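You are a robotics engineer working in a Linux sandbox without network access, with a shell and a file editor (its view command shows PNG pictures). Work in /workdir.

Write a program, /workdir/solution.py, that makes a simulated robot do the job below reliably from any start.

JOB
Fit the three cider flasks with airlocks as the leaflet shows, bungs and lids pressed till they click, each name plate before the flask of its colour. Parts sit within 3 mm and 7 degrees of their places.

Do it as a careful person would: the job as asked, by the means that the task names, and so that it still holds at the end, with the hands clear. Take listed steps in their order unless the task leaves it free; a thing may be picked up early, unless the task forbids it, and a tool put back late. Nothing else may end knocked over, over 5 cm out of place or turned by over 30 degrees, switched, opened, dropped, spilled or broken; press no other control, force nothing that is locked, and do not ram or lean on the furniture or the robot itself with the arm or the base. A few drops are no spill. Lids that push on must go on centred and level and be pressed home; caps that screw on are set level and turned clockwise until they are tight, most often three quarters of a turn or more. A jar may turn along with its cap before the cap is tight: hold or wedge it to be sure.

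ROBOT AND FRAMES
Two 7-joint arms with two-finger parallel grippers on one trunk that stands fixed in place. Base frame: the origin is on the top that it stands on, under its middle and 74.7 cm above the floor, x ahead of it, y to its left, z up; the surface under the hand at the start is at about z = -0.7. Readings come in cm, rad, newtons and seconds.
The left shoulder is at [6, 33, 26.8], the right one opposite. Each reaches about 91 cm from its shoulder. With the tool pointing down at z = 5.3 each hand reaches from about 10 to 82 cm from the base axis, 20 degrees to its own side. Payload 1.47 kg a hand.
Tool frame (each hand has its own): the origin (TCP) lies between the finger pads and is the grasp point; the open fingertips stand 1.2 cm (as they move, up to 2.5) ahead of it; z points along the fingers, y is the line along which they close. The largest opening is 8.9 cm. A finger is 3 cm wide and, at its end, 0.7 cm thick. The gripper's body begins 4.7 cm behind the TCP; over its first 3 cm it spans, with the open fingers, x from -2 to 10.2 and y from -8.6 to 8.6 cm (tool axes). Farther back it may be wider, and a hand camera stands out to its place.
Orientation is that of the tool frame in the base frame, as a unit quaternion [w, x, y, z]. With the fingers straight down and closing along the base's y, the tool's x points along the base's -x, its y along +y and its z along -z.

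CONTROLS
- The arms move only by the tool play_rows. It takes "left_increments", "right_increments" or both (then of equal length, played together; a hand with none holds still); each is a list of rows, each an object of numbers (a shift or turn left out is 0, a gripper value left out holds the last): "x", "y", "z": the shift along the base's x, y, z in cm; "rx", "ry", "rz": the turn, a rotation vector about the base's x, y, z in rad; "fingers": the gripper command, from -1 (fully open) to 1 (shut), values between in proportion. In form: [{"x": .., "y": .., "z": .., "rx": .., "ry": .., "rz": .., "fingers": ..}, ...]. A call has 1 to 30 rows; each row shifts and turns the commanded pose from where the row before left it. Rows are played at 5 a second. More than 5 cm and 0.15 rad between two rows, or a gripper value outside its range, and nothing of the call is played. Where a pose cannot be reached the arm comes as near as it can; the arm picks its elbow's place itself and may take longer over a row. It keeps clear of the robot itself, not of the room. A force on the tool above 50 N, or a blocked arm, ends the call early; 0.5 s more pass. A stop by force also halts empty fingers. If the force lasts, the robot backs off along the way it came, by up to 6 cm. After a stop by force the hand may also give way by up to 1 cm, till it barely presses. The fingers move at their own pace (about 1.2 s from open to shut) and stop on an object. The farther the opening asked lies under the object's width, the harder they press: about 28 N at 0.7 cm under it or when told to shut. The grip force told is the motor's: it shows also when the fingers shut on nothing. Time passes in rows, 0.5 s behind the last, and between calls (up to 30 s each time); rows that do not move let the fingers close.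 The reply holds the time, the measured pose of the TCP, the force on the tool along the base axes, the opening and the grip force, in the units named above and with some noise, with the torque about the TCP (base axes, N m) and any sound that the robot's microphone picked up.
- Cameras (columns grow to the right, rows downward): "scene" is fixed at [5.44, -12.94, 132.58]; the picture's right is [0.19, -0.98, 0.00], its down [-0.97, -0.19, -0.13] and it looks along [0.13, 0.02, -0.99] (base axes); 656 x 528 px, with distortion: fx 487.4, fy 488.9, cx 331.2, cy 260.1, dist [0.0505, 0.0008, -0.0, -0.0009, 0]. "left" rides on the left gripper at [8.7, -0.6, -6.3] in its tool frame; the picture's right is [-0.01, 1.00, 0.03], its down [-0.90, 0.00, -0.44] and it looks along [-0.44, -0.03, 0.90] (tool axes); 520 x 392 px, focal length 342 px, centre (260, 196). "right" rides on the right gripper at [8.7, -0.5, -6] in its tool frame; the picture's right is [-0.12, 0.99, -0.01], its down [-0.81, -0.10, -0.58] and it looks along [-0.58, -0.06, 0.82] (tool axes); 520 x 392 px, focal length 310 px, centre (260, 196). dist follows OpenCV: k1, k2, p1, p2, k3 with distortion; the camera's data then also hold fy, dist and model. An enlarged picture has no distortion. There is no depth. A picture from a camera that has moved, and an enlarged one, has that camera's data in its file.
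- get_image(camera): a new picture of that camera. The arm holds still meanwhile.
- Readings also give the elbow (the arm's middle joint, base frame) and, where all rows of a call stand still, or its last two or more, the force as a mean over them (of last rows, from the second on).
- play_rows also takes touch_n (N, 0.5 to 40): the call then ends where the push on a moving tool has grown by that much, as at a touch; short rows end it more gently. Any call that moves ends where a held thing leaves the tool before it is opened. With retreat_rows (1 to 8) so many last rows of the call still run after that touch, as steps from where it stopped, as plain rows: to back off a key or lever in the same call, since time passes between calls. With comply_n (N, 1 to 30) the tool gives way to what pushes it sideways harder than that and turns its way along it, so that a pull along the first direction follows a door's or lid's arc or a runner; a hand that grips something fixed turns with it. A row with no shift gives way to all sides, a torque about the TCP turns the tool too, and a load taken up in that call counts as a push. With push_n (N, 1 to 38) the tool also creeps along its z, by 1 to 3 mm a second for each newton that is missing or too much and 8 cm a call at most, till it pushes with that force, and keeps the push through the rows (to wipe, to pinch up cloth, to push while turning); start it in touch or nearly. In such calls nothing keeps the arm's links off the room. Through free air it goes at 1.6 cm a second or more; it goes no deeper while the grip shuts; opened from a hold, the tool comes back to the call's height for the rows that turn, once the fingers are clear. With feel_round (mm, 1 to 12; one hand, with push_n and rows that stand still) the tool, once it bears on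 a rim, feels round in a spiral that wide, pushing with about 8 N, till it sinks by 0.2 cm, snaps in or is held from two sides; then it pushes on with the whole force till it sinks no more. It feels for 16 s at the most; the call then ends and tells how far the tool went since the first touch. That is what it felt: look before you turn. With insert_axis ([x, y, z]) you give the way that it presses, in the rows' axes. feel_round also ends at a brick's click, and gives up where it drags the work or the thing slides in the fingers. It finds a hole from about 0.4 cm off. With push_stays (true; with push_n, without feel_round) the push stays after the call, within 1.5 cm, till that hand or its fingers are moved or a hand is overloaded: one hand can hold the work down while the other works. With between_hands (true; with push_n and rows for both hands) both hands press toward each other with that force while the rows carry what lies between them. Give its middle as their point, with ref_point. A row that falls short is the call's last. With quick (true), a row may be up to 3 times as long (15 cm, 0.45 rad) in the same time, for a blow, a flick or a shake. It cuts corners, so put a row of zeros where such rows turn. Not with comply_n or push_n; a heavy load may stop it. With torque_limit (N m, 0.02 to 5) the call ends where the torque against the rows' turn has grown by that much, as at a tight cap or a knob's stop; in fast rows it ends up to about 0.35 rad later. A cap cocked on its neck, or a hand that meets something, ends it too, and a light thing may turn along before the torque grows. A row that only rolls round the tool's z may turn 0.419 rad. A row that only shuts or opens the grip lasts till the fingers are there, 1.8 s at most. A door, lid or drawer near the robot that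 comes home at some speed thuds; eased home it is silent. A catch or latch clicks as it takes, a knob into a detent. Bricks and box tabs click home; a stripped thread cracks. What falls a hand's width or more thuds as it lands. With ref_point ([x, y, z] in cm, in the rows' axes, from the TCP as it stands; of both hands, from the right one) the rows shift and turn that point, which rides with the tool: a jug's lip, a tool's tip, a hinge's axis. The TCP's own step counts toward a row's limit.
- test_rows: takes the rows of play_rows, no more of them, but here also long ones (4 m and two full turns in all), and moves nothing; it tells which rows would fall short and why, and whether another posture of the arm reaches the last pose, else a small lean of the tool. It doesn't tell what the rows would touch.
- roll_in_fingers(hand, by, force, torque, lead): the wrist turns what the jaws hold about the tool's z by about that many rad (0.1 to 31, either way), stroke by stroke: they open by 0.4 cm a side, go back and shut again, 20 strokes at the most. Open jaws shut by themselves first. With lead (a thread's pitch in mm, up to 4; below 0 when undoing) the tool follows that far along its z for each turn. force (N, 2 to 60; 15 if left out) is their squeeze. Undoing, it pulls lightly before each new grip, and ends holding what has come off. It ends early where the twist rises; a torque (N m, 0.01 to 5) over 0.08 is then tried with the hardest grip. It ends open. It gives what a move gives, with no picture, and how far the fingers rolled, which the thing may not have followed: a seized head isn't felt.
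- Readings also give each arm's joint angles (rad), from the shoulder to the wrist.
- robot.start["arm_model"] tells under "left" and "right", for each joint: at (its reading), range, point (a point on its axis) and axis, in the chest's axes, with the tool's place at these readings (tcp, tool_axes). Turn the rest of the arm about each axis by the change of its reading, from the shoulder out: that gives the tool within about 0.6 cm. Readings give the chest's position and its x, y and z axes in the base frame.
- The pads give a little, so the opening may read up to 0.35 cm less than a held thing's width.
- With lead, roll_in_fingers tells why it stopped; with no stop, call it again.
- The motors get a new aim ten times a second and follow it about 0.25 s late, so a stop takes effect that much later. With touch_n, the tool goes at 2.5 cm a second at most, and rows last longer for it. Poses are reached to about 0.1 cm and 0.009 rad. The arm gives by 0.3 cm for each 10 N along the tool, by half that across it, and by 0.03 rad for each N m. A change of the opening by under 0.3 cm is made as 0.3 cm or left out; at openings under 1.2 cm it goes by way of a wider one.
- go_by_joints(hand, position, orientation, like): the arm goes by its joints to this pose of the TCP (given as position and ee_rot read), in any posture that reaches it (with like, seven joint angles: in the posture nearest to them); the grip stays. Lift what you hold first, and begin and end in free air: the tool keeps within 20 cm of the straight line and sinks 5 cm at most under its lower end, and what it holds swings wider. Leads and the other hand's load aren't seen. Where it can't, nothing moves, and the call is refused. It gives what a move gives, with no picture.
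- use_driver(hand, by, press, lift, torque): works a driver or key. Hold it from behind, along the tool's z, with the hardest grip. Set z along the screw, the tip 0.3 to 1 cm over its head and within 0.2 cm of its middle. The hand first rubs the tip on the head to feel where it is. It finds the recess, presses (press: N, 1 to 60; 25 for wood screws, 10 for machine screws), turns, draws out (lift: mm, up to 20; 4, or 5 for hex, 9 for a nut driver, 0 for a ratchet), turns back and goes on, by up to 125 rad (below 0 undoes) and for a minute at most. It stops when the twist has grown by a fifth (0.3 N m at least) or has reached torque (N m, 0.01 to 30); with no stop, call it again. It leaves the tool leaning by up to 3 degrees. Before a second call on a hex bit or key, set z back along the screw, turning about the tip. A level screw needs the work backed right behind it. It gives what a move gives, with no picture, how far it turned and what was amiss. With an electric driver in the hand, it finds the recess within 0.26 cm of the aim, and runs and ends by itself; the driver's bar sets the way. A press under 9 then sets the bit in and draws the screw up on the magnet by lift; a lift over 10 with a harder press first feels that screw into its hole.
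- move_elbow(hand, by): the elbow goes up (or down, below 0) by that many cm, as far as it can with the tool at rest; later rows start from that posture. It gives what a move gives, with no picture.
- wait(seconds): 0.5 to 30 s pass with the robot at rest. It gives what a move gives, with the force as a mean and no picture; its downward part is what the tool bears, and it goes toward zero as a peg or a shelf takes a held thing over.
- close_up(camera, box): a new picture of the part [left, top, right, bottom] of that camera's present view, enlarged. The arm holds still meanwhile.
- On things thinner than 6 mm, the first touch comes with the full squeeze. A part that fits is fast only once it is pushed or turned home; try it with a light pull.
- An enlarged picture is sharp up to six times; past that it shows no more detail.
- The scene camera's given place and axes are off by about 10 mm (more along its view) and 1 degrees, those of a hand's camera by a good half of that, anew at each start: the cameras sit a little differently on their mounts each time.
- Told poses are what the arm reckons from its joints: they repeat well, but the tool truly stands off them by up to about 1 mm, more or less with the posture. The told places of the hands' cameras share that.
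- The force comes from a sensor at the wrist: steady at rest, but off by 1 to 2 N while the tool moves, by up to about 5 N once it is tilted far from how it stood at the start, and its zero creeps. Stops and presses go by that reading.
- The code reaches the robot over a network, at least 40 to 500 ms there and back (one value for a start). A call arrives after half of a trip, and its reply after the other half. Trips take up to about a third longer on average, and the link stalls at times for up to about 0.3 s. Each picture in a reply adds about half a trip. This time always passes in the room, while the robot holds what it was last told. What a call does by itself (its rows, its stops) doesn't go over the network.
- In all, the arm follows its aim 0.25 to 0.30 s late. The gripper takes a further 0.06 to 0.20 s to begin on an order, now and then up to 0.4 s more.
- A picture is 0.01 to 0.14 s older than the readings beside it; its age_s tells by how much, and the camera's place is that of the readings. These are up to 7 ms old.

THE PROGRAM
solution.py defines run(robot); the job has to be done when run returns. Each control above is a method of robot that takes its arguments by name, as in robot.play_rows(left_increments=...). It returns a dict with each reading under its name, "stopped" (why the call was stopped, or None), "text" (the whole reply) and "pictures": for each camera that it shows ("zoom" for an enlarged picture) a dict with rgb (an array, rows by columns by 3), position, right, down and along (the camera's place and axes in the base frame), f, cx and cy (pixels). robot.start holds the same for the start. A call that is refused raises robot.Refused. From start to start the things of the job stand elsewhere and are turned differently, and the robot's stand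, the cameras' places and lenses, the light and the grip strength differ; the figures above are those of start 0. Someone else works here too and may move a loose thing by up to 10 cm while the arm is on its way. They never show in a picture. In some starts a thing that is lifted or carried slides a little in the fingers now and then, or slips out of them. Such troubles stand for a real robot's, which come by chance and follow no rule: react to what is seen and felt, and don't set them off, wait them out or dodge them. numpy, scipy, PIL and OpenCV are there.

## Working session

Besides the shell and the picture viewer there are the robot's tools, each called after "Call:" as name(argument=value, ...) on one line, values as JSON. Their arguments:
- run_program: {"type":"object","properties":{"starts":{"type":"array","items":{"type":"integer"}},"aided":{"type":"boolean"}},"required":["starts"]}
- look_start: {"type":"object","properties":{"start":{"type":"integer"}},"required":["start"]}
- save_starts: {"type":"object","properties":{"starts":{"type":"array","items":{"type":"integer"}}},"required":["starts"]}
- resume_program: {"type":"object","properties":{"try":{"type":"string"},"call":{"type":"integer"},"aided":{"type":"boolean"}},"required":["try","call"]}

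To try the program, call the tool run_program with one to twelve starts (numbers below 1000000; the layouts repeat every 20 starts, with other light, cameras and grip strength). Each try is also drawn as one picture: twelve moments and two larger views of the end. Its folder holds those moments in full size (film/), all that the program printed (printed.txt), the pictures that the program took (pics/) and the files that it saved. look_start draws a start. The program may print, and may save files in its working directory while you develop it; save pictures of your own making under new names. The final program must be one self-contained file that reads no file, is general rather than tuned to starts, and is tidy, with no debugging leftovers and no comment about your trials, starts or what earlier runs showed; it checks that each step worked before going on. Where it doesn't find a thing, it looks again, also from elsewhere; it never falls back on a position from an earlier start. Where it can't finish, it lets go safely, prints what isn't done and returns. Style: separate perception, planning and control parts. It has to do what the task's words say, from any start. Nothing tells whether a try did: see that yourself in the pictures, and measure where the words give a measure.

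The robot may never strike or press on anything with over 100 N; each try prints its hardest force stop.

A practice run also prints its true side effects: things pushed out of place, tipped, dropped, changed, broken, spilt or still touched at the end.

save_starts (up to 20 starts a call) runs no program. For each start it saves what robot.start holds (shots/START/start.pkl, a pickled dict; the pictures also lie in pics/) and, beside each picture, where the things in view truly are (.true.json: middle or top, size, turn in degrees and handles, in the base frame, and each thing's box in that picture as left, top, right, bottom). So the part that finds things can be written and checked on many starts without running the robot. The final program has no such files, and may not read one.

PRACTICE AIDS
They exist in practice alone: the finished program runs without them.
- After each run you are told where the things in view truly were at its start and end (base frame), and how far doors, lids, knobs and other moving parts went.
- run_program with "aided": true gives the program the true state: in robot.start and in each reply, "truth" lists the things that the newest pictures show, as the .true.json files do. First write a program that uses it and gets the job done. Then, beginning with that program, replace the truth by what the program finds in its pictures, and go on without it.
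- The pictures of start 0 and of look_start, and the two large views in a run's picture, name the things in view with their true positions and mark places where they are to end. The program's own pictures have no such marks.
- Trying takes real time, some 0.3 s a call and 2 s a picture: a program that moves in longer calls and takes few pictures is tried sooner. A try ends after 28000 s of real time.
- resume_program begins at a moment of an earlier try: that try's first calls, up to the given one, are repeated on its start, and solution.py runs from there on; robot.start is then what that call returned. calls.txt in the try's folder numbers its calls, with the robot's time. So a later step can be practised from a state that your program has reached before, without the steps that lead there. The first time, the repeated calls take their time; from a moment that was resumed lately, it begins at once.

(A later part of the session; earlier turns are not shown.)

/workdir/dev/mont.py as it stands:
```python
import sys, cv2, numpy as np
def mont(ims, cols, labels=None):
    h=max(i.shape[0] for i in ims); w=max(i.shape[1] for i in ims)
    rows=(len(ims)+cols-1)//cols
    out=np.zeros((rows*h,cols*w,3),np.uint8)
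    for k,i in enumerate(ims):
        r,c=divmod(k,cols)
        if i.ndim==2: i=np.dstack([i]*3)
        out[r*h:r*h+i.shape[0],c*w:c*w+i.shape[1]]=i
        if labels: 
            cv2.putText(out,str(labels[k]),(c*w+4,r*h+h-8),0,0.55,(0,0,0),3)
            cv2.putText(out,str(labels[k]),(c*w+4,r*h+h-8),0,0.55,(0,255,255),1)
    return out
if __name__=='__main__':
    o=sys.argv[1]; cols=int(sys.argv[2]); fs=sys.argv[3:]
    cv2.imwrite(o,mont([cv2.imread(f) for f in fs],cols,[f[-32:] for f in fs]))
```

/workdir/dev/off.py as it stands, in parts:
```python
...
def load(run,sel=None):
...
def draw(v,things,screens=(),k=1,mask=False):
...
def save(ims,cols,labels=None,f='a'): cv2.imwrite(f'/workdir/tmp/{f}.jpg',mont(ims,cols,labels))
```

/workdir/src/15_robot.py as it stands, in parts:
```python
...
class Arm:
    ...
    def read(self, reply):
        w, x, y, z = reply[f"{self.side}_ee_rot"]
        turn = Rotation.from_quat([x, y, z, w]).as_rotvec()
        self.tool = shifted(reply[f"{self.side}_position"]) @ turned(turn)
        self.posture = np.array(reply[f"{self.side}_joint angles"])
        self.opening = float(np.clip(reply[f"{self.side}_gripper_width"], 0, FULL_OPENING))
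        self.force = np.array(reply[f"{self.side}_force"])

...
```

```bash
cd /workdir && cat src/20_perception.py src/25_finding.py src/30_planning.py
```

```text
# ======================================================================================
# Perception: pictures, and fitting the edges of a model to them
# ======================================================================================

EDGE_CONTRAST = 0.08  # the relative change of colour at which an edge counts half
EDGE_NOISE = 1.5  # px


def ramp(values, zero, one):
    return np.clip((values - zero) / (one - zero), 0, 1)


def sampled(image, pixels):
    """An image's values at a two-dimensional array of pixel positions."""
    return cv2.remap(image, pixels.astype(np.float32), None, cv2.INTER_LINEAR, borderMode=cv2.BORDER_REPLICATE)


def tints_of(rgb):
    """Redness, yellowness and brightness on a logarithmic scale, along the last axis."""
    red, green, blue = np.moveaxis(np.log(rgb + np.float32(8)), -1, 0)
    return np.stack([red - green, green - blue, (red + green + blue) / 3], axis=-1)


class View:
    """A picture from a hand's camera, with the robot as it stood at that moment."""

    def __init__(self, picture, arm, robot_spheres):
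        self.rgb = np.asarray(picture["rgb"], np.float32)
        self.size = self.rgb.shape[1::-1]
        self.focal, self.centre = picture["f"], np.array([picture["cx"], picture["cy"]]) - 0.5
        self.arm, self.told_pose = arm, camera_pose(picture)
        self.tool = self.told_pose @ inverse(arm.mount)
        self.fingers = Thing(finger_shape(arm.opening), self.tool)
        self.robot_distance = np.full(self.rgb.shape[:2], np.inf, np.float32)
        distances = length(robot_spheres[:, :3] - self.eye) - robot_spheres[:, 3]
        for index in np.argsort(-distances):
            *centre, radius = robot_spheres[index]
            self.paint(self.robot_distance, centre + (radius + 0.7) * BALL, distances[index])

    @property
    def pose(self):
        return self.told_pose @ self.arm.mount_error

    @property
    def eye(self):
        return self.pose[:3, 3]

    def project(self, points):
        pose = self.pose
        local = (points - pose[:3, 3]) @ pose[:3, :3]
        return self.centre + self.focal * local[..., :2] / np.maximum(local[..., 2:], 0.5)

    def paint(self, image, corners, value):
        if ((corners - self.eye) @ self.pose[:3, 2]).max() > 2:
            cv2.fillConvexPoly(image, cv2.convexHull(np.int32(self.project(corners) * 8)), value, shift=3)

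    def silhouette(self, things, grown=0):
        mask = np.zeros(self.rgb.shape[:2], np.uint8)
        for thing in things:
            for solid in thing.shape.solids:
                self.paint(mask, thing.to_world(solid.corners), 1)
        return cv2.dilate(mask, np.ones((2 * grown + 1,) * 2, np.uint8)) > 0

    def uncovered(self, things):
        """The pixels that show neither the robot nor any of the things."""
        return np.isinf(self.robot_distance) & ~self.silhouette([self.fingers], 6) & ~self.silhouette(things, 2)

    def shows(self, points, screens=()):
        """Whether each point is in the picture, and behind neither an arm nor one of the screens."""
        eye, pixels = self.eye, self.project(points)
        shown = np.all((pixels > 3) & (pixels < np.subtract(self.size, 4)), axis=1)
        columns, rows = pixels[shown].round().astype(int).T
        shown[shown] = self.robot_distance[rows, columns] > length(points[shown] - eye)
        rays = unit(points - eye)
        for screen in screens:
            near = shown & (length(np.cross(rays, screen.middle - eye)) < screen.radius + 0.2)
            if near.any():
                shown[near] = ~screen.hides(eye, points[near], 0.1)
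        return shown

    @property
    def tints(self):
        return tints_of(cv2.GaussianBlur(self.rgb, (0, 0), 0.8))

    def seen_from_above(self, image, frame, cells, pitch):
        """An image of this view laid out on a grid in the xy plane of a frame; rows run along y."""
        lens = np.array([[self.focal, 0, self.centre[0]], [0, self.focal, self.centre[1]], [0, 0, 1]])
        to_pixels = lens @ (inverse(self.pose) @ frame)[:3, [0, 1, 3]] * (pitch, pitch, 1)
        return cv2.warpPerspective(np.float32(image), to_pixels, cells, flags=cv2.INTER_LINEAR | cv2.WARP_INVERSE_MAP)


BALL = unit(np.array([step for step in itertools.product((-1, 0, 1), repeat=3) if any(step)], float))


def freedom(shifts=(), turns=(), growth=0.0):
    """The ways in which a thing may be off: rows of shift, turn and growth, each as large as is usual."""
    rows = [[*shift, 0, 0, 0, 0] for shift in shifts] + [[0, 0, 0, *turn, 0] for turn in turns]
    rows = np.array(rows + [[0, 0, 0, 0, 0, 0, growth]])
    return rows[rows.any(axis=1)]


def sliding(shift, turn=0.0, rise=0.0, growth=0.0):
    """The freedom of a thing that stands on something level."""
    return freedom([shift * X, shift * Y, rise * Z], [turn * Z], growth)


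def varied(thing, change):
    middle = thing.middle
    pose = shifted(middle + change[:3]) @ turned(change[3:6]) @ shifted(-middle) @ thing.pose
    return replace(thing, pose=pose, scale=thing.scale * np.exp(change[6]))


class Trace:
    """The edges of a thing that a view shows, and the picture's edges across each of them."""

    def __init__(self, thing, view, screens, reach):
        points, tangents = thing.edges(view.eye, 4 * length(thing.middle - view.eye) / view.focal)
        screens = [screen for screen in (*screens, view.fingers) if screen.shape is not thing.shape
                   or length(screen.middle - thing.middle) > 0.5 * thing.radius]
        shown = view.shows(points, screens)
        self.share_shown = shown.sum() / max(len(shown), 1)
        points, tangents = points[shown], tangents[shown]
        pixels = view.project(points)
        along = unit(view.project(points + 0.01 * tangents) - pixels)
        across = along[:, ::-1] * (1, -1)
        rates = np.einsum("nij,nj->ni", view.project(points[:, None] + 0.01 * np.eye(3)) - pixels[:, None], across) / 0.01
        growth = np.einsum("ni,ni->n", points - thing.pose[:3, 3], rates)
        self.thing_rates = np.column_stack([rates, np.cross(points - thing.middle, rates), growth])
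        axes = view.pose[:3, :3]
        self.camera_rates = -np.hstack([rates @ axes, np.cross(points - view.eye, rates) @ axes])
        self.strengths = self.offsets = np.zeros((0, 2 * reach + 1), np.float32)
        if len(points):
            self.find_edges(view.rgb, pixels, along, across, reach)

    def find_edges(self, rgb, pixels, along, across, reach):
        steps = np.arange(-reach - 2, reach + 3)
        lines = pixels[:, None] + steps[:, None] * across[:, None]
        before, on, after = (sampled(rgb, lines + side * along[:, None]) for side in (-1, 0, 1))
        colours = (before + on + after) / 3
        slopes = length(colours[:, 2:] - colours[:, :-2])
        left, middle, right = slopes[:, :-2], slopes[:, 1:-1], slopes[:, 2:]
        peaks = (middle > left) & (middle >= right)
        contrast = np.maximum(middle - length(after - before)[:, 2:-2], 0) / (length(colours[:, 2:-2]) + 40)
        self.strengths = peaks * contrast / (contrast + EDGE_CONTRAST)
        self.offsets = steps[2:-2] + peaks * (right - left) / np.maximum(2 * (2 * middle - left - right), 1e-6)

    def matches(self, width):
        """For each sample, the offset of the best edge within about width px and how good it is."""
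        merits = self.strengths * np.exp(-0.5 * (self.offsets / width) ** 2)
        best = np.arange(len(merits)), merits.argmax(axis=1)
        return self.offsets[best], merits[best]


def search(thing, views, screens, free, finest=1.0):
    """The variation of a thing that puts most of its edges on edges of the pictures."""
    zoom = max(view.focal / length(thing.middle - view.eye) for view in views)
    sway = zoom * (length(free[:, :3]) + 0.6 * thing.radius * length(free[:, 3:])).max()
    reach = int(np.clip(3 * sway, 5, 90))
    traces = [Trace(thing, view, screens, reach) for view in views]
    strengths = np.vstack([trace.strengths for trace in traces])
    if len(strengths) < 8:
        return thing
    rates = np.float32(np.vstack([trace.thing_rates for trace in traces]) @ free.T)
    stride = 1 + len(rates) // 300
    strengths, rates = np.pad(strengths[::stride], ((0, 0), (1, 1))), rates[::stride]
    chance, count = np.random.default_rng(0), 20 * len(free) ** 2
    guesses, spread = np.zeros((1, len(free))), 1.3
    for _ in range(5):
        fresh = np.resize(guesses, (count, len(free))) + spread * chance.normal(size=(count, len(free)))
        guesses, spread = np.vstack([guesses, fresh]), spread * 0.5
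        width = max(finest, 0.4 * sway * spread)
        evidence = cv2.dilate(strengths, np.ones((1, 2 * int(0.7 * width) + 1), np.uint8))
        evidence = cv2.GaussianBlur(evidence, (2 * int(2 * width) + 1, 1), 0.7 * width)
        evidence[:, [0, -1]] = 0
        columns = np.clip(np.float32(guesses) @ rates.T + reach + 1.5, 0, 2 * reach + 2).astype(np.int32)
        scores = evidence[np.arange(len(rates)), columns].mean(axis=1) * (1 - 0.01 * length(guesses) ** 2)
        guesses = guesses[np.argsort(-scores)[:count // 16]]
    return varied(thing, guesses[0] @ free)


def settle(thing, views, screens, free, widths=(2.5, 1.5, 1.2)):
    """Draws a thing that is nearly right onto the edges of the pictures, by least squares."""
    for width in widths:
        traces = [Trace(thing, view, screens, int(3 * width)) for view in views]
        offsets, merits = np.hstack([trace.matches(width) for trace in traces])
        rates = np.vstack([trace.thing_rates for trace in traces]) @ free.T
        weighted = rates.T * merits / EDGE_NOISE ** 2
        thing = varied(thing, np.linalg.solve(weighted @ rates + np.eye(len(free)), weighted @ offsets) @ free)
    return thing


def fit(thing, views, screens, free):
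    return settle(search(thing, views, screens, free), views, screens, free)


def support(thing, views, screens, width=1.2):
    """How well the pictures show the thing's edges where it is thought to be, from 0 to 1."""
    merits = np.concatenate([Trace(thing, view, screens, int(3 * width)).matches(width)[1] for view in views])
    return merits.sum() / (len(merits) + 10)


def calibrate(landmarks, views, screens, widths):
    """Corrects the cameras' mounts together with landmarks, which are pairs of a thing and its freedom."""
    arms = list({view.arm: None for view in views})
    usual = np.array([0.5, 0.5, 0.5, 0.01, 0.01, 0.01])
    starts = np.cumsum([6 * len(arms)] + [len(free) for _, free in landmarks])
    for width in widths:
        normal, pull = np.eye(starts[-1]), np.zeros(starts[-1])
        pull[:starts[0]] = -np.concatenate([np.concatenate(difference(np.eye(4), arm.mount_error)) / usual for arm in arms])
        for view in views:
            for (thing, free), start in zip(landmarks, starts):
                trace = Trace(thing, view, screens, int(3 * width))
                offsets, merits = trace.matches(width)
                rates = np.hstack([trace.camera_rates * usual, trace.thing_rates @ free.T])
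                columns = np.r_[6 * arms.index(view.arm) + np.arange(6), start + np.arange(len(free))]
                weighted = rates.T * merits / EDGE_NOISE ** 2
                normal[np.ix_(columns, columns)] += weighted @ rates
                pull[columns] += weighted @ offsets
        change = np.linalg.solve(normal, pull)
        for arm, step in zip(arms, change[:starts[0]].reshape(-1, 6) * usual):
            arm.mount_error = arm.mount_error @ shifted(step[:3]) @ turned(step[3:])
        for (thing, free), start in zip(landmarks, starts):
            better = varied(thing, change[start:start + len(free)] @ free)
            thing.pose, thing.scale = better.pose, better.scale


# ======================================================================================
# Perception: finding the things on the table
# ======================================================================================

MAP_CORNER = np.array([-40.0, -120.0, 0.0])
MAP_SIZE = np.array([170, 240])


@dataclass
class World:
    """What is known of the table and the things on it."""

    rack: Thing = None
    furniture: dict = field(default_factory=dict)
    loose: list = field(default_factory=list)
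    fitted: dict = field(default_factory=dict)

    @property
    def table(self):
        return self.rack.pose[2, 3] if self.rack else -0.5

    def things(self, but=()):
        known = [self.rack, *self.furniture.values(), *self.loose, *self.fitted.values()]
        return [thing for thing in known if thing and thing not in but]


def mean_of_views(layers, weights):
    """A weighted mean that fades where no view has any weight."""
    return sum(layer * weight for layer, weight in zip(layers, weights)) / (sum(weights) + np.float32(1))


def peaks_of(scores, count, apart):
    """Rows and columns of the highest cells that have no higher one near them."""
    tops = np.argwhere((scores >= cv2.dilate(scores, np.ones((apart, apart), np.uint8))) & (scores > 0))
    return tops[np.argsort(-scores[tuple(tops.T)])[:count]]


def edge_map(views, masks, height):
    """The edges that the views agree on at a height, as the cosine and sine of twice their direction."""
    frame, fine, layers, weights = shifted(MAP_CORNER + (-0.25, -0.25, height)), tuple(2 * MAP_SIZE), [], []
    for view, mask in zip(views, masks):
        plan = view.seen_from_above(cv2.GaussianBlur(view.rgb, (0, 0), 1.0), frame, fine, 0.5)
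        dx, dy = (cv2.Sobel(plan, -1, *order) / (4 * length(plan) + 160)[..., None] for order in ((1, 0), (0, 1)))
        doubled = np.stack([(dy * dy - dx * dx).sum(axis=2), -2 * (dx * dy).sum(axis=2)], axis=-1)
        doubled /= (length(doubled) + (2 * EDGE_CONTRAST) ** 2)[..., None]
        weight = cv2.erode(view.seen_from_above(mask, frame, fine, 0.5), np.ones((5, 5), np.uint8))
        layers.append(cv2.resize(doubled, tuple(MAP_SIZE), interpolation=cv2.INTER_AREA))
        weights.append(cv2.resize(weight, tuple(MAP_SIZE), interpolation=cv2.INTER_AREA)[..., None])
    edges = mean_of_views(layers, weights)
    return cv2.GaussianBlur(edges, (0, 0), 0.9) - cv2.GaussianBlur(edges, (0, 0), 3.0)


def outline_matches(model, views, screens, count):
    """Copies of a thing that stands at the origin, put where its level edges agree best with the views."""
    points, tangents = model.edges(model.middle + (0, -20, 300))
    level = np.abs(tangents[:, 2]) < 0.1
    edges = np.hstack([points, tangents])[level]
    masks, tiers = [view.uncovered(screens) for view in views], np.round(edges[:, 2] / 1.2)
    maps = {tier: edge_map(views, masks, edges[tiers == tier, 2].mean()) for tier in np.unique(tiers)}
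    half, spins, scores = int(length(points[:, :2]).max()) + 2, turned(Z, full_circle(72)), []
    for spin in spins:
        x, y, _, dx, dy, _ = carried_edges(spin, edges).T
        cells = np.round([y, x]).astype(int) + half
        scores.append(np.zeros(MAP_SIZE[::-1], np.float32))
        for (tier, agreed), (channel, wanted) in itertools.product(maps.items(), enumerate([dx * dx - dy * dy, 2 * dx * dy])):
            kernel = np.zeros((2 * half + 1,) * 2, np.float32)
            np.add.at(kernel, tuple(cells), wanted * (tiers == tier))
            scores[-1] += cv2.filter2D(agreed[..., channel], -1, kernel, borderType=cv2.BORDER_CONSTANT)
    best_spins = np.argmax(scores, axis=0)
    return [replace(model, pose=shifted(MAP_CORNER + (column, row, 0)) @ spins[best_spins[row, column]] @ model.pose)
            for row, column in peaks_of(np.max(scores, axis=0), count, 7)]


def find_by_outline(models, views, screens, free, width):
    """The best fit of any of the models anywhere on the table, and its support."""
    guesses = [guess for model in models for guess in outline_matches(model, views, screens, 6)]
    fits = [settle(search(guess, views, screens, free, width), views, screens, free, (1.5 * width, width))
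            for guess in guesses]
    return max(((thing, support(thing, views, screens, width)) for thing in fits),
               key=lambda pair: pair[1], default=(None, 0.0))


def resting(shape, scale, attitude, table):
    """A thing that lies on the table in an attitude, with its middle over the origin."""
    thing = Thing(shape, attitude, scale)
    return replace(thing, pose=shifted((*-thing.middle[:2], table - thing.corners[:, 2].min())) @ attitude)


# ======================================================================================
# Planning: free space and the ways through it
# ======================================================================================

CRUISE_LEVEL = 31.0  # over the table; nothing on it is taller, and all long moves stay above it
CRUISE_SLACK = 0.3  # how far from their limits the joints stay in long moves
HAND_MARGIN = 0.25
LINK_MARGIN = 1.5
SELF_MARGIN = 1.5
FAR = 5.0  # clearances are not told apart beyond this


def gaps(spheres, others):
    """The least distance between two sets of spheres, for each of many pairs of sets."""
    here, there = spheres[..., :3], others[..., :3]
    squares = (length(here) ** 2)[..., None] + (length(there) ** 2)[..., None, :]
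    apart = np.sqrt(np.maximum(squares - 2 * here @ np.swapaxes(there, -1, -2), 0))
    return (apart - spheres[..., 3:] - others[..., None, :, 3]).min(axis=(-1, -2))


def lookout(arm, heading, pitch):
    """A high, compact posture, turned inward by heading, its camera tipped outward by pitch."""
    shoulder, elbow = -0.3, 1.3
    wrist = np.pi - shoulder - elbow - np.radians(pitch) + np.arcsin(arm.mount[0, 2])
    return np.array([np.radians(heading), shoulder, 0, elbow, 0, wrist, 0])


class Space:
    """The room that one arm has, with its fingers at an opening and perhaps a load."""

    def __init__(self, world, arm, other_arm, opening, load=np.empty((0, 4)), ignore=()):
        self.arm, self.table, self.things = arm, world.table, world.things(but=ignore)
        self.hand, self.load = hand_spheres(opening, arm.mount), load
        self.robot = np.vstack([MAST, other_arm])

    def from_things(self, spheres):
        centres, radii = spheres[..., :3].reshape(-1, 3), spheres[..., 3].ravel()
        clear = np.full(len(centres), FAR)
        for thing in self.things:
            near = np.flatnonzero(length(centres - thing.middle) < thing.radius + radii + FAR)
            if len(near):
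                clear[near] = np.minimum(clear[near], thing.distance(centres[near]) - radii[near])
        return clear.reshape(spheres.shape[:-1]).min(axis=-1, initial=FAR)

    def height(self, spheres):
        return (spheres[..., 2] - spheres[..., 3]).min(axis=-1) - self.table

    def hand_room(self, tools):
        """The clearance that the hand has to spare at each tool pose."""
        hand = carried_spheres(tools, self.hand)
        return np.minimum(self.from_things(hand) - HAND_MARGIN, FAR * self.height(hand))

    def laden_hand(self, tools):
        return carried_spheres(tools, np.vstack([self.hand, self.load]))

    def arm_room(self, postures):
        """The clearance that the links have to spare, and the whole arm from the robot itself."""
        links, hand = self.arm.link_spheres(postures), self.laden_hand(self.arm.tool_at(postures))
        joints = np.concatenate([[joint] * len(row) for joint, row in LINKS])
        moving = links[:, joints > 0]
        own = np.min([gaps(hand, links[:, joints < 5]), gaps(links[:, joints > 3], links[:, joints < 2]),
                      gaps(hand, self.robot), gaps(moving, self.robot)], axis=0)
        return np.minimum(own - SELF_MARGIN, np.minimum(self.from_things(moving), self.height(moving)) - LINK_MARGIN)

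    def cruise_room(self, postures):
        """As arm_room, for a hand and forearm that also have to stay above the cruise level."""
        forearm = self.arm.link_spheres(postures)[:, -11:]
        outer = np.concatenate([self.laden_hand(self.arm.tool_at(postures)), forearm], axis=1)
        return np.min([self.arm_room(postures) - 1.0, self.from_things(outer) - LINK_MARGIN,
                       self.height(outer) - CRUISE_LEVEL], axis=0)

    def effort(self, postures, start):
        """How awkward each posture is, and how far from a start."""
        travel = np.abs(postures - start) @ (0.25, 0.15, 0.25, 0.1, 0.2, 0.1, 0.08)
        twist = 0.3 * np.abs(postures[:, [2, 4]]).sum(axis=1) + 0.5 * ramp(postures[:, 1], -0.6, -1.6)
        return travel + twist + ramp(self.arm.slack(postures), 0.7, 0.0) + ramp(postures[:, 3], 1.0, 0.4)

    def viewpoints(self, target, direction, distance, upward=np.zeros(3)):
        """Postures at cruise level, best first, from which the camera sees a target.

        They are near the wanted direction and distance, with the picture's top towards upward.
        """
        dome = [np.cos(lean) * Z + np.sin(lean) * level_direction(full_circle(10)) for lean in (0.2, 0.5, 0.8)]
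        rays = np.vstack([unit(direction + 1e-3), *dome])
        eyes = target + distance * np.vstack([rays, 1.25 * rays])
        blocked = np.any([thing.hides(target, eyes) & (thing.distance(target[None]) > 1) for thing in self.things], 0)
        x, y, z = unit(target - eyes).T
        aimed = shifted(eyes) @ turned(Z, np.arctan2(y, x)) @ turned(Y, np.arccos(z))
        cameras = (aimed[:, None] @ turned(Z, full_circle(12))).reshape(-1, 4, 4)
        tools = cameras @ inverse(self.arm.mount)
        costs = np.repeat(2.5 * length(eyes - eyes[0]) / distance + 3 * blocked, 12)
        costs += 2 * cameras[:, :3, 1] @ upward + 2 * ramp(tools[:, 2, 2], -0.8, 0.0)
        postures, index = self.arm.solve(tools, swivels=8)
        postures = postures[np.argsort(costs[index] + self.effort(postures, self.arm.posture))[:200]]
        return postures[(self.cruise_room(postures) > 0) & (self.arm.slack(postures) > CRUISE_SLACK)]

    def route(self, start, goal):
        """Postures from start to goal with free joint motions between them, or None."""
        needed = min(0.0, self.cruise_room(np.array([start, goal])).min() - 0.2)
        chance = np.random.default_rng(0)
        middle, tucked = (start + goal) / 2, lookout(self.arm, 0, -15)
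        tucked[[0, 6]] = middle[[0, 6]]
        detours = [tucked + spread * chance.normal(size=7) for spread in np.linspace(0, 0.6, 40)]
        for vias in [[], [(middle + tucked) / 2]] + [[via] for via in detours if self.arm.slack(via) > CRUISE_SLACK]:
            legs = list(itertools.pairwise([start, *vias, goal]))
            sweeps = [np.linspace(a, b, 2 + int(np.abs(b - a).max() / 0.08)) for a, b in legs]
            if all(self.cruise_room(sweep).min() >= needed for sweep in sweeps):
                return [stop for a, b in legs for stop in self.stops(a, b)]
        return None

    def stops(self, start, goal):
        """Cuts a joint motion into pieces in which the tool stays near the straight line."""
        shares = np.linspace(0, 1, 9)
        for count in range(1, 8):
            stops = np.linspace(start, goal, count + 1)
            track = self.arm.tool_at(np.linspace(stops[:-1], stops[1:], len(shares)))[..., :3, 3]
            chord = track[0] + shares[:, None, None] * (track[-1] - track[0])
            sag = np.minimum(track[0], track[-1])[:, 2] - track[..., 2]
            if length(track - chord).max() < 14 and sag.max() < 3:
                break
        return list(stops[1:])
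```

```bash
cd /workdir && cat dev/build.py dev/ed.py dev/off.py dev/rec.py dev/ba.py dev/x_survey.py dev/x_calib.py dev/show.py
```

```text
import glob,sys
src=''.join(open(f).read() for f in sorted(glob.glob('/workdir/src/*.py'))).rstrip()+'\n'
open('/workdir/dev/lib.py','w').write(src)
if len(sys.argv)>1:
    extra=''.join('\n\n'+open(f).read() for f in sys.argv[1:] if f!='final')
    open('/workdir/solution.py','w').write(src+extra)
compile(src,'lib','exec'); print(src.count('\n'),'lines')
def ed(f,*pairs):
    f='/workdir/src/'+f if '/' not in f else f; s=open(f).read()
    for a,b in zip(pairs[::2],pairs[1::2]):
        if isinstance(a,tuple):
            i=s.index(a[0]); j=s.index(a[1],i+1) if a[1] else len(s); s=s[:i]+b+s[j:]
        else:
            assert s.count(a)==1,(s.count(a),a); s=s.replace(a,b)
    open(f,'w').write(s)
import sys,pickle,time,glob,re; sys.path.insert(0,'/workdir/dev')
from lib import *
import lib
from mont import mont
np.set_printoptions(suppress=True,precision=2,linewidth=170)
def load(run,sel=None):
    L=pickle.load(open(run+'/log.pkl','rb')); A={s:Arm(s,L['start']) for s in('left','right')}; V=[]; T={}
    for i,l in enumerate(L['log']):
        if sel is not None and i not in sel: continue
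        for a in A.values(): a.read(l['state'])
        a=A[l['cam']]; o=A['left' if l['cam']=='right' else 'right']
        v=View(l['pic'],a,np.vstack([MAST,a.link_spheres(a.posture),o.spheres(o.posture)])); v.tag=l['tag']; v.truth=l.get('truth'); v.state=l['state']; V.append(v)
        for t in l.get('truth') or []: T[t['name'],tuple(np.round(t['centre'][:2]))]=t
    return A,V,list(T.values())
def draw(v,things,screens=(),k=1,mask=False):
    im=cv2.resize(v.rgb[...,::-1].astype(np.uint8),None,fx=k,fy=k,interpolation=cv2.INTER_CUBIC if k>1 else cv2.INTER_AREA)
    if mask: cv2.drawContours(im,cv2.findContours(cv2.resize(np.uint8(np.isfinite(v.robot_distance)),None,fx=k,fy=k),1,1)[0],-1,(255,255,0),1)
    for t in things:
        if t is None: continue
        if not any(s.spacing for s in t.shape.solids): P=t.to_world(np.linspace((-100,0,0),(100,0,0),200))
        else: P,_=t.edges(v.eye)
        P=P[v.shows(P,[s for s in screens if s is not t])]
        for u in (v.project(P)+.5)*k-.5: cv2.circle(im,tuple(np.int32(u*16).tolist()),12 if k>1 else 8,(255,0,255),-1,cv2.LINE_AA,4)
    return im
def crop(v,t,things,size=200,screens=()):
    c=v.project(t.middle); r=max(12,1.35*t.radius*v.focal/length(t.middle-v.eye)); k=size/2/r
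    M=np.array([[k,0,size/2-k*c[0]],[0,k,size/2-k*c[1]]]); im=cv2.warpAffine(v.rgb[...,::-1].astype(np.uint8),M,(size,size),flags=cv2.INTER_CUBIC)
    for t in things:
        P,_=t.edges(v.eye); P=P[v.shows(P,[s for s in (*screens,v.fingers) if s.shape is not t.shape])]
        for u in v.project(P)@M[:,:2].T+M[:,2]: cv2.circle(im,tuple(np.int32(u*16).tolist()),10,(255,0,255),-1,cv2.LINE_AA,4)
    return im
def err(a): s,t=difference(np.eye(4),a.mount_error); return np.r_[s,np.degrees(t)]
def yaw(t): return np.degrees(np.arctan2(t.pose[1,0],t.pose[0,0]))
def save(ims,cols,labels=None,f='a'): cv2.imwrite(f'/workdir/tmp/{f}.jpg',mont(ims,cols,labels))
import pickle, time, numpy as np, cv2
def watchdog(sec):
    import signal, faulthandler
    def h(*a): raise KeyboardInterrupt('watchdog')
    try: signal.signal(signal.SIGALRM,h); signal.alarm(int(sec))
    except ValueError: pass
    faulthandler.dump_traceback_later(sec+60,exit=True,file=open('watchdog.txt','w'))
class Rec:
    """records every call and reply"""
    def __init__(s,r): s.r=r; s.start=r.start; s.Refused=r.Refused; s.calls=[]; s.last=r.start; s.log=[]; s.wall=0; s.t0=time.time()
    def __getattr__(s,n):
        def f(**k):
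            t=time.time()
            try: r=getattr(s.r,n)(**k)
            except s.Refused as e:
                print('  # refused',n,e); s.calls.append((n,k,str(e))); raise
            finally: s.wall+=time.time()-t
            s.calls.append((n,k,r))
            if 'left_position' in r: s.last=r
            if n=='go_by_joints':
                q=np.array(r[k['hand']+'_joint angles'])
                if abs(q-k['like']).max()>0.12 or r['stopped']: print('  # joints off',len(s.calls),k['hand'],np.round(k['like'],2),q.round(2),r['stopped'])
            for p in (r.get('pictures') or {}).values():
                s.log.append(dict(cam=k['camera'],tag=f'c{len(s.calls)}',pic=p,state={a:b for a,b in s.last.items() if a not in('pictures','text')},truth=r.get('truth')))
            return r
        return f
    def save(s):
        print(f'  # calls {len(s.calls)} pics {len(s.log)} sim {s.last["t"]:.0f} robot wall {s.wall:.0f} own {time.time()-s.t0-s.wall:.0f}')
        pickle.dump(dict(start=s.start,log=s.log,calls=s.calls),open('log.pkl','wb'))
from off import *
def ba(make,P,things,V,A,screens=(),widths=(3,2,1.5,1.2,1.2,1.0),cams=True,frees=None):
    """make(P)->Shape ; P dict of dims ; things share the shape"""
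    keys=list(P); arms=list(A.values()); usual=np.array([.5]*3+[.01]*3)*(1 if cams else 1e-6); P0=dict(P)
    for w in widths:
        sh=make(**P); alts=[make(**{**P,k:P[k]+1e-5}) for k in keys]
        st=np.cumsum([12+len(keys)]+[len(f) for f in frees]); H=np.eye(st[-1]); b=np.zeros(st[-1]); res=[]
        b[12:st[0]]=[-(P[k]-P0[k])/.3 for k in keys]
        for t,fr,s0 in zip(things,frees,st):
            t.shape=sh
            for v in getattr(t,'views',V):
                sc=list(screens); tr=Trace(t,v,sc,int(3*w*max(1,v.focal/400)))
                if not len(tr.offsets): continue
                off,m=tr.matches(w*max(1,v.focal/400)); gap=4*length(t.middle-v.eye)/v.focal
                pts,_=t.edges(v.eye,gap); pts=pts[v.shows(pts,[s for s in sc if s is not t]+[v.fingers])]
                if len(pts)!=len(off): continue
                D=[]
                for alt in alts:
                    p2,_=replace(t,shape=alt).edges(v.eye,gap); d=p2[None]-pts[:,None]; d=d[np.arange(len(pts)),length(d).argmin(1)]; d[length(d)>1e-3]=0
                    D.append((d*tr.thing_rates[:,:3]).sum(1)/1e-5*.3)
                J=np.hstack([tr.camera_rates*usual,np.array(D).T,tr.thing_rates@fr.T]); c=np.r_[6*arms.index(v.arm)+np.arange(6),12+np.arange(len(keys)),s0+np.arange(len(fr))]
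                Wt=J.T*m**2; H[np.ix_(c,c)]+=Wt@J; b[c]+=Wt@off; res.append(off[m>.3])
        x=np.linalg.solve(H,b); sd=np.sqrt(np.diag(np.linalg.inv(H)))
        for a,s in zip(arms,x[:12].reshape(2,6)*usual): a.mount_error=a.mount_error@shifted(s[:3])@turned(s[3:])
        for i,k in enumerate(keys): P[k]+=x[12+i]*.3
        for t,fr,s0 in zip(things,frees,st): n=varied(t,x[s0:s0+len(fr)]@fr); t.pose,t.scale=n.pose,n.scale
    print('rms',np.concatenate(res).std().round(2),' '.join(f'{k}={P[k]:.3f}({sd[12+i]*.3:.3f})' for i,k in enumerate(keys))); return P
def run(robot):
    import sys; sys.path.insert(0,'/workdir/dev')
    from rec import Rec, watchdog
    watchdog(400); robot=Rec(robot); arms=[Arm(s,robot.start) for s in('left','right')]; world=World()
    def go(a,q):
        o=arms[1-arms.index(a)]; R=Space(world,a,o.spheres(o.posture),a.opening).route(a.posture,q)
        if R is None: print('no route',a.side,q); return False
        for s in R:
            T=a.tool_at(s); x,y,z,w=Rotation.from_matrix(T[:3,:3]).as_quat()
            try: r=robot.go_by_joints(hand=a.side,position=T[:3,3].tolist(),orientation=[w,x,y,z],like=s.tolist())
            except robot.Refused: return False
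            a.read(r)
        return True
    def look(a,h,p):
        if go(a,lookout(a,h,p)): robot.get_image(camera=a.side)
    try:
        import os; lay=int(os.getcwd().split('start')[-1])%20 if 'start' in os.getcwd() else 0
        own=lambda a:np.degrees(np.arctan2(*(a.tool[:3,3]-a.shoulder)[1::-1]))*a.senses[0]
        for a in sorted(arms,key=lambda a:-a.tool[2,3]): look(a,min(30,own(a)),-12)
        for h,p in((75,-12),(40,12),(-45,-12),(-5,12)): look(arms[0],h,p)
        for h,p in((75,-12),(40,12))+(((-5,12),(-50,12),(-35,-12),(-95,-12)) if lay not in(1,10,11) else ()): look(arms[1],h,p)
    finally: robot.save()
def run(robot):
    import sys; sys.path.insert(0,'/workdir/dev')
    from rec import Rec, watchdog
    watchdog(400); robot=Rec(robot); arms=[Arm(s,robot.start) for s in('left','right')]; world=World()
    def go(a,q):
        o=arms[1-arms.index(a)]; R=Space(world,a,o.spheres(o.posture),a.opening).route(a.posture,q)
        if R is None: print('no route',a.side,q); return False
        for s in R:
            T=a.tool_at(s); x,y,z,w=Rotation.from_matrix(T[:3,:3]).as_quat()
            try: r=robot.go_by_joints(hand=a.side,position=T[:3,3].tolist(),orientation=[w,x,y,z],like=s.tolist())
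            except robot.Refused: return False
            a.read(r)
        return True
    V=[]
    def pic(a):
        o=arms[1-arms.index(a)]; V.append(View(robot.get_image(camera=a.side)['pictures'][a.side],a,np.vstack([MAST,a.link_spheres(a.posture),o.spheres(o.posture)])))
    def look(a,h,p):
        if go(a,lookout(a,h,p)): pic(a)
    try:
        own=lambda a:np.degrees(np.arctan2(*(a.tool[:3,3]-a.shoulder)[1::-1]))*a.senses[0]
        for a in sorted(arms,key=lambda a:-a.tool[2,3]): look(a,min(30,own(a)),-12)
        look(arms[0],75,-12); look(arms[0],-30,-12); look(arms[1],60,-12)
        r,sc=find_by_outline([resting(RACK,1,np.eye(4),-.5)],V,(),sliding(1.2,0.05,0.3,0.04),3.0); world.rack=r; print(r.pose[:3,3],sc)
        a,o=arms[::-1]; sp=Space(world,a,o.spheres(o.posture),a.opening); R=r.pose[:3,:3]
        for az,ze,up,d,x in((-90,40,90,48,0),(-90,30,0,42,0),(0,30,180,42,0),(90,25,-90,42,0),(180,35,0,42,0),(180,35,90,45,0),(0,40,90,48,0),(-135,45,45,50,-8),(-45,45,135,50,8),(0,0,90,36,-12),(0,0,90,36,12),(0,0,0,38,0)):
            dv=R@(np.cos(np.radians(ze))*Z+np.sin(np.radians(ze))*level_direction(np.radians(az)))
            Q=sp.viewpoints(r.to_world((x,8,8)),dv,d,R@level_direction(np.radians(up)))
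            if len(Q) and go(a,Q[0]): pic(a); robot.close_up(camera=a.side,box=[130,98,390,294])
    finally: robot.save()
import sys,pickle,cv2,re; sys.path.insert(0,'/workdir/dev')
from mont import mont
L=pickle.load(open(sys.argv[1]+'/log.pkl','rb'))['log']; k=float(sys.argv[4]) if len(sys.argv)>4 else 1
S=[(i,l) for i,l in enumerate(L) if re.search(sys.argv[2],l['tag'])]
cv2.imwrite('/workdir/tmp/a.jpg',mont([cv2.resize(l['pic']['rgb'][...,::-1],None,fx=k,fy=k,interpolation=cv2.INTER_AREA) for i,l in S],int(sys.argv[3]),[f"{i} {l['tag']}" for i,l in S]))
```

View /workdir/start0/pics/000_scene.png

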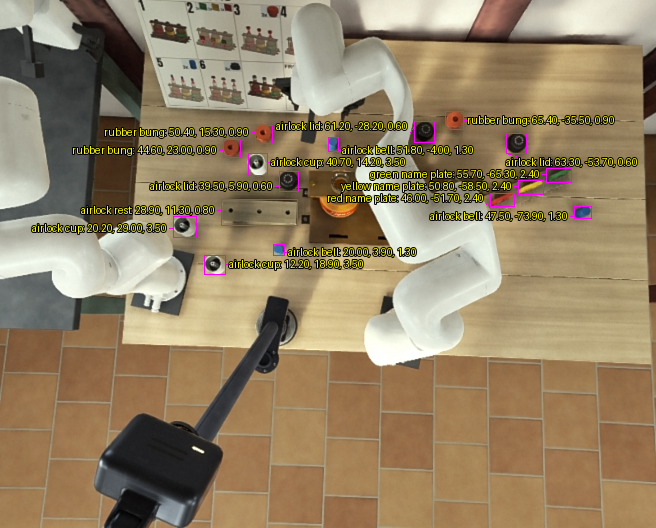

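```bash
cd /workdir && python - <<'E'
import sys; sys.path.insert(0,'dev')
from off import *
A,V,T=load('runs/011_start74')
print(len(V),[ (v.tag,v.size,round(v.focal)) for v in V])
save([draw(V[i],[]) for i in (5,6,13,14,19,20)],2)
E
python -c "
import json
d=json.load(open('/workdir/shots/14/pics/000_scene.true.json')) if __import__('os').path.exists('/workdir/shots/14/pics/000_scene.true.json') else None
print(json.dumps(d)[:3000])
"; ls shots/14 shots/14/*
```

```text
29 [('c2', (520, 392), 349), ('c4', (520, 392), 342), ('c6', (520, 392), 349), ('c8', (520, 392), 349), ('c10', (520, 392), 342), ('c12', (520, 392), 342), ('c13', (520, 392), 683), ('c15', (520, 392), 342), ('c16', (520, 392), 683), ('c18', (520, 392), 342), ('c19', (520, 392), 683), ('c21', (520, 392), 342), ('c22', (520, 392), 683), ('c24', (520, 392), 342), ('c25', (520, 392), 683), ('c27', (520, 392), 342), ('c28', (520, 392), 683), ('c30', (520, 392), 342), ('c31', (520, 392), 683), ('c33', (520, 392), 342), ('c34', (520, 392), 683), ('c36', (520, 392), 342), ('c37', (520, 392), 683), ('c39', (520, 392), 342), ('c40', (520, 392), 683), ('c42', (520, 392), 342), ('c43', (520, 392), 683), ('c45', (520, 392), 342), ('c46', (520, 392), 683)]
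null
shots/14/start.pkl

shots/14:
pics
start.pkl

shots/14/pics:
000_left.json
000_left.png
000_right.json
000_right.png
000_scene.json
000_scene.png
```

View /workdir/tmp/a.jpg

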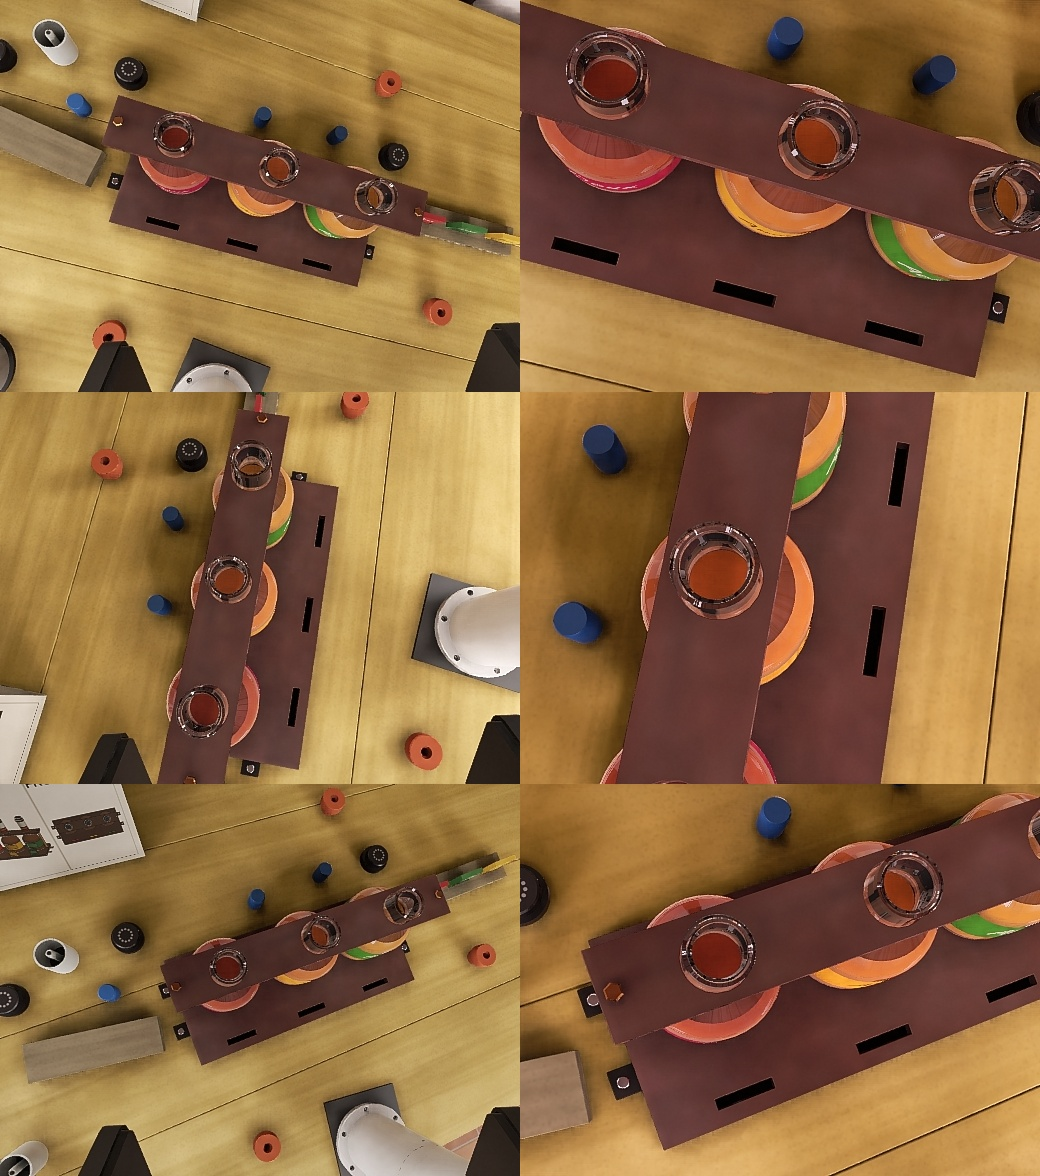

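```bash
cd /workdir && ls shots/14/* shots/3/* data tmp | head -80; find shots -name '*.true.json' | head -3; python - <<'E'
import sys; sys.path.insert(0,'dev')
from off import *
import json
A,V,T=load('runs/011_start74')
for t in T: print(t)
E
```

```text
shots/14/start.pkl
shots/3/start.pkl

data:
cal74.pkl

shots/14/pics:
000_left.json
000_left.png
000_right.json
000_right.png
000_scene.json
000_scene.png

shots/3/pics:
000_left.json
000_left.png
000_left.true.json
000_right.json
000_right.png
000_right.true.json
000_scene.json
000_scene.png
000_scene.true.json

tmp:
a.jpg
a.png
b.jpg
lay.png
log.pkl
m0.jpg
m1.jpg
m2.jpg
t.py
t2.py
watchdog.txt
shots/3/pics/000_scene.true.json
shots/3/pics/000_right.true.json
shots/3/pics/000_left.true.json
{'name': 'airlock cup', 'centre': [45.5, 8.3, 3.4], 'size': [4.2, 4.2, 7.8], 'yaw': -72.0, 'tilt': 0, 'foot_top_z': [-0.5, 7.3]}
{'name': 'airlock bell', 'centre': [39.4, 3.2, 1.3], 'size': [2.5, 2.5, 3.6], 'yaw': 136.0, 'tilt': 0, 'foot_top_z': [-0.5, 3.1]}
{'name': 'red name plate', 'centre': [45.9, -54.1, 2.4], 'size': [4.8, 0.8, 4.6], 'yaw': -80.0, 'tilt': 0, 'foot_top_z': [0.1, 4.7]}
{'name': 'airlock cup', 'centre': [44.4, 27.1, 3.4], 'size': [4.2, 4.2, 7.8], 'yaw': -73.0, 'tilt': 0, 'foot_top_z': [-0.5, 7.3]}
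{'name': 'airlock bell', 'centre': [52.8, -35.3, 1.3], 'size': [2.5, 2.5, 3.6], 'yaw': -32.0, 'tilt': 0, 'foot_top_z': [-0.5, 3.1]}
{'name': 'airlock cup', 'centre': [19.1, 17.0, 3.4], 'size': [4.2, 4.2, 7.8], 'yaw': -45.0, 'tilt': 0, 'foot_top_z': [-0.5, 7.3]}
{'name': 'airlock bell', 'centre': [50.1, -22.5, 1.3], 'size': [2.5, 2.5, 3.6], 'yaw': 47.0, 'tilt': 0, 'foot_top_z': [-0.5, 3.1]}
{'name': 'green name plate', 'centre': [47.2, -61.8, 2.4], 'size': [4.8, 0.8, 4.6], 'yaw': 100.0, 'tilt': 0, 'foot_top_z': [0.1, 4.7]}
{'name': 'rubber bung', 'centre': [32.3, -62.4, 1.0], 'size': [4.2, 4.0, 3.0], 'yaw': -3.0, 'tilt': 0, 'foot_top_z': [-0.5, 2.5]}
{'name': 'airlock lid', 'centre': [41.4, 17.3, 0.7], 'size': [5.0, 5.0, 2.5], 'yaw': -56.0, 'tilt': 0, 'foot_top_z': [-0.5, 1.9]}
{'name': 'rubber bung', 'centre': [65.4, -40.3, 1.0], 'size': [4.2, 4.0, 3.0], 'yaw': 8.0, 'tilt': 0, 'foot_top_z': [-0.5, 2.5]}
{'name': 'airlock lid', 'centre': [47.6, -0.9, 0.7], 'size': [5.0, 5.0, 2.5], 'yaw': -128.0, 'tilt': 0, 'foot_top_z': [-0.5, 1.9]}
{'name': 'rubber bung', 'centre': [10.8, -15.3, 1.0], 'size': [4.2, 4.0, 3.0], 'yaw': -176.0, 'tilt': 0, 'foot_top_z': [-0.5, 2.5]}
{'name': 'airlock lid', 'centre': [54.2, -46.4, 0.7], 'size': [5.0, 5.0, 2.5], 'yaw': 169.0, 'tilt': 0, 'foot_top_z': [-0.5, 1.9]}
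{'name': 'yellow name plate', 'centre': [48.5, -69.6, 2.4], 'size': [4.8, 0.8, 4.6], 'yaw': -80.0, 'tilt': 0, 'foot_top_z': [0.1, 4.7]}
{'name': 'slotted block', 'centre': [47.2, -61.8, 0.3], 'size': [21.9, 5.2, 1.6], 'yaw': -80.0, 'tilt': 0, 'foot_top_z': [-0.5, 1.1]}
```

```bash
cd /workdir && python - <<'E'
import json,glob,collections
c=collections.Counter()
for f in glob.glob('shots/*/pics/*.true.json'):
    d=json.load(open(f))
    if isinstance(d,dict): d=d.get('things',d)
    for t in d: c[t['name'] if isinstance(t,dict) else t]+=1
print(c)
print(open('shots/3/pics/000_right.true.json').read()[:1500])
E
cat tmp/t.py; echo ------; cat tmp/t2.py; ls runs/003_start7 runs/003_start7/pics runs/009_start18 | head -60
```

```text
Counter({'airlock lid': 171, 'airlock bell': 168, 'airlock cup': 165, 'rubber bung': 165, 'green name plate': 57, 'red name plate': 54, 'yellow name plate': 51, 'airlock rest': 27, 'leaflet': 24, 'slotted block': 15})
{"time_s": 0.0, "things": [{"name": "airlock cup", "centre": [9.4, 4.9, 3.6], "size": [4.0, 4.0, 7.5], "yaw": 150.0, "tilt": 0, "foot_top_z": [-0.1, 7.4]}, {"name": "airlock bell", "centre": [46.5, 4.6, 1.6], "size": [2.4, 2.4, 3.5], "yaw": 153.0, "tilt": 0, "foot_top_z": [-0.1, 3.3], "box": [465, 216, 492, 239]}, {"name": "airlock cup", "centre": [42.5, -27.6, 3.6], "size": [4.0, 4.0, 7.5], "yaw": 42.0, "tilt": 0, "foot_top_z": [-0.1, 7.4], "box": [267, 189, 295, 226]}, {"name": "airlock bell", "centre": [46.6, -15.1, 1.6], "size": [2.4, 2.4, 3.5], "yaw": 132.0, "tilt": 0, "foot_top_z": [-0.1, 3.3], "box": [346, 212, 365, 234]}, {"name": "airlock cup", "centre": [37.2, 3.6, 1.8], "size": [4.0, 4.0, 7.5], "yaw": -94.0, "tilt": 90, "foot_top_z": [-1.0, 4.7], "box": [468, 150, 510, 201]}, {"name": "airlock bell", "centre": [19.3,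 8.9, 1.6], "size": [2.4, 2.4, 3.5], "yaw": 164.0, "tilt": 0, "foot_top_z": [-0.1, 3.3]}, {"name": "green name plate", "centre": [19.6, -62.4, 2.7], "size": [4.6, 0.8, 4.4], "yaw": -109.0, "tilt": 0, "foot_top_z": [0.4, 4.9], "box": [0, 28, 51, 47]}, {"name": "rubber bung", "centre": [44.8, -36.3, 1.3], "size": [4.0, 3.8, 2.9], "yaw": -66.0, "tilt": 0, "foot_top_z": [-0.1, 2.8], "box": [214, 197, 240, 222]}, {"name": "airlock lid", "centre": [50.1, 12.5, 1.1], "size": [4.8, 4.8, 2.4], "yaw": -168.0, "tilt": 0, "foot_top_z": [-0.1, 2.2], "box": [499, 231, 520, 260]}, {"name": "rubber bung", "centre": [46.1, -45.2, 1.3], "size": [4.0, 3.8, 2.9], "yaw": 66
import sys; sys.path.insert(0,'/workdir/dev')
from off import *
ims=[]
for run,sel in(('runs/010_start41',range(9)),('runs/010_start42',None),('runs/010_start54',None),('runs/009_start18',range(6))):
    A,V,T=load(run,sel); t=time.time()
    for a in A.values():
        W=[v for v in V if v.arm is a]
        if W: align_camera_with_fingers(a,W[:3]); print(err(a))
    t1=time.time(); fr=sliding(1.2,0.05,0.3,0.04)
    r,s=find_by_outline([resting(RACK,1,np.eye(4),-.5)],V,(),fr,3.0); t2=time.time()
    print(run,r.pose[:3,3],yaw(r),r.scale,s,t1-t,t2-t1)
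    calibrate([(r,fr)],V,(),(4,3,2,1.5,1.2,1.2)); print(r.pose[:3,3],yaw(r),r.scale,support(r,V,()),[err(a) for a in A.values()],time.time()-t2)
    W=sorted(V,key=lambda v:-Trace(r,v,(),3).share_shown)
    ims+=[draw(v,[r,v.fingers],k=1.5,mask=True) for v in W[:1]]
save(ims,2)
------
import sys; sys.path.insert(0,'/workdir/dev')
from ba import *
def make(bl,bw,bt,yl,yw,fy,y0,y1,sx,sl,sw,sy):
    XS=(-sx,0,sx)
    return Shape("rack",[box(around(0, bl), (0, bw), (0, bt), 1.2), box(around(0, yl), around(fy, yw), (y0, y1), 1.0)]
    + [drum(1.4, (bt, 15.4), x, fy) for x in (-18.6, 18.6)]
    + [drum(width, zs, x, fy) for x in XS for width, zs in ((FLASK_WIDTH, (bt, 9.5)), (8.4, (9.5, 11.0)), (6.8, (11.0, 12.5)), (4.4, (12.5, NECK_TOP)))]
    + [box(around(x, 2.3), around(y, 2.3), (0, 0.3)) for x in (-20.7, 20.7) for y in (6.0, 12.9)],
    [rectangle(around(x, sl), around(sy, sw), bt, 0.4) for x in XS])
for run,sel,s,z in(('runs/011_start74',None,.985,-.47),('runs/009_start18',range(6),.969,-.35)):
    A,V,T=load(run,sel)
    if sel is None: print({t['name']:(t['size'],t['foot_top_z']) for t in T})
    fr=sliding(1.2,0.05,0.3,0.04); r,_=find_by_outline([resting(RACK,1,np.eye(4),-.5)],V[:6],(),fr,3.0)
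    calibrate([(r,fr)],[v for v in V if v.focal<400],(),(6,4,3,2,1.5,1.2,1.2)); print(r.pose[:3,3],yaw(r),r.scale,support(r,V,()),[err(a) for a in A.values()])
    P=dict(bl=39.1,bw=17.1,bt=1.6,yl=39.1,yw=5.8,fy=11.25,y0=14.2,y1=15,sx=12.3,sl=5.,sw=1.03,sy=1.65)
    P={k:v*r.scale/s for k,v in P.items()}; r.scale=s
    ba(make,P,[r],V,A,frees=[sliding(1,.05,.3)]); print(r.pose[:3,3],yaw(r),[err(a) for a in A.values()],support(r,V,()))
    if sel is None:
        pickle.dump((r,{k:a.mount_error for k,a in A.items()}),open('data/cal74.pkl','wb'))
        for so in r.shape.solids: so.spacing=so.spacing or .5
        save([draw(V[i],[r],k=1.5) for i in (6,16,18,20)],2)
runs/003_start7:
calls.txt
film
film.png
pics
printed.txt
solution.py

runs/003_start7/pics:
000_left.json
000_left.png
000_right.json
000_right.png
000_scene.json
000_scene.png
001_zoom.json
001_zoom.png
002_zoom.json
002_zoom.png
003_zoom.json
003_zoom.png
004_zoom.json
004_zoom.png
005_zoom.json
005_zoom.png
006_zoom.json
006_zoom.png
007_zoom.json
007_zoom.png
008_zoom.json
008_zoom.png

runs/009_start18:
calls.txt
film
film.png
log.pkl
pics
printed.txt
solution.py
watchdog.txt
```

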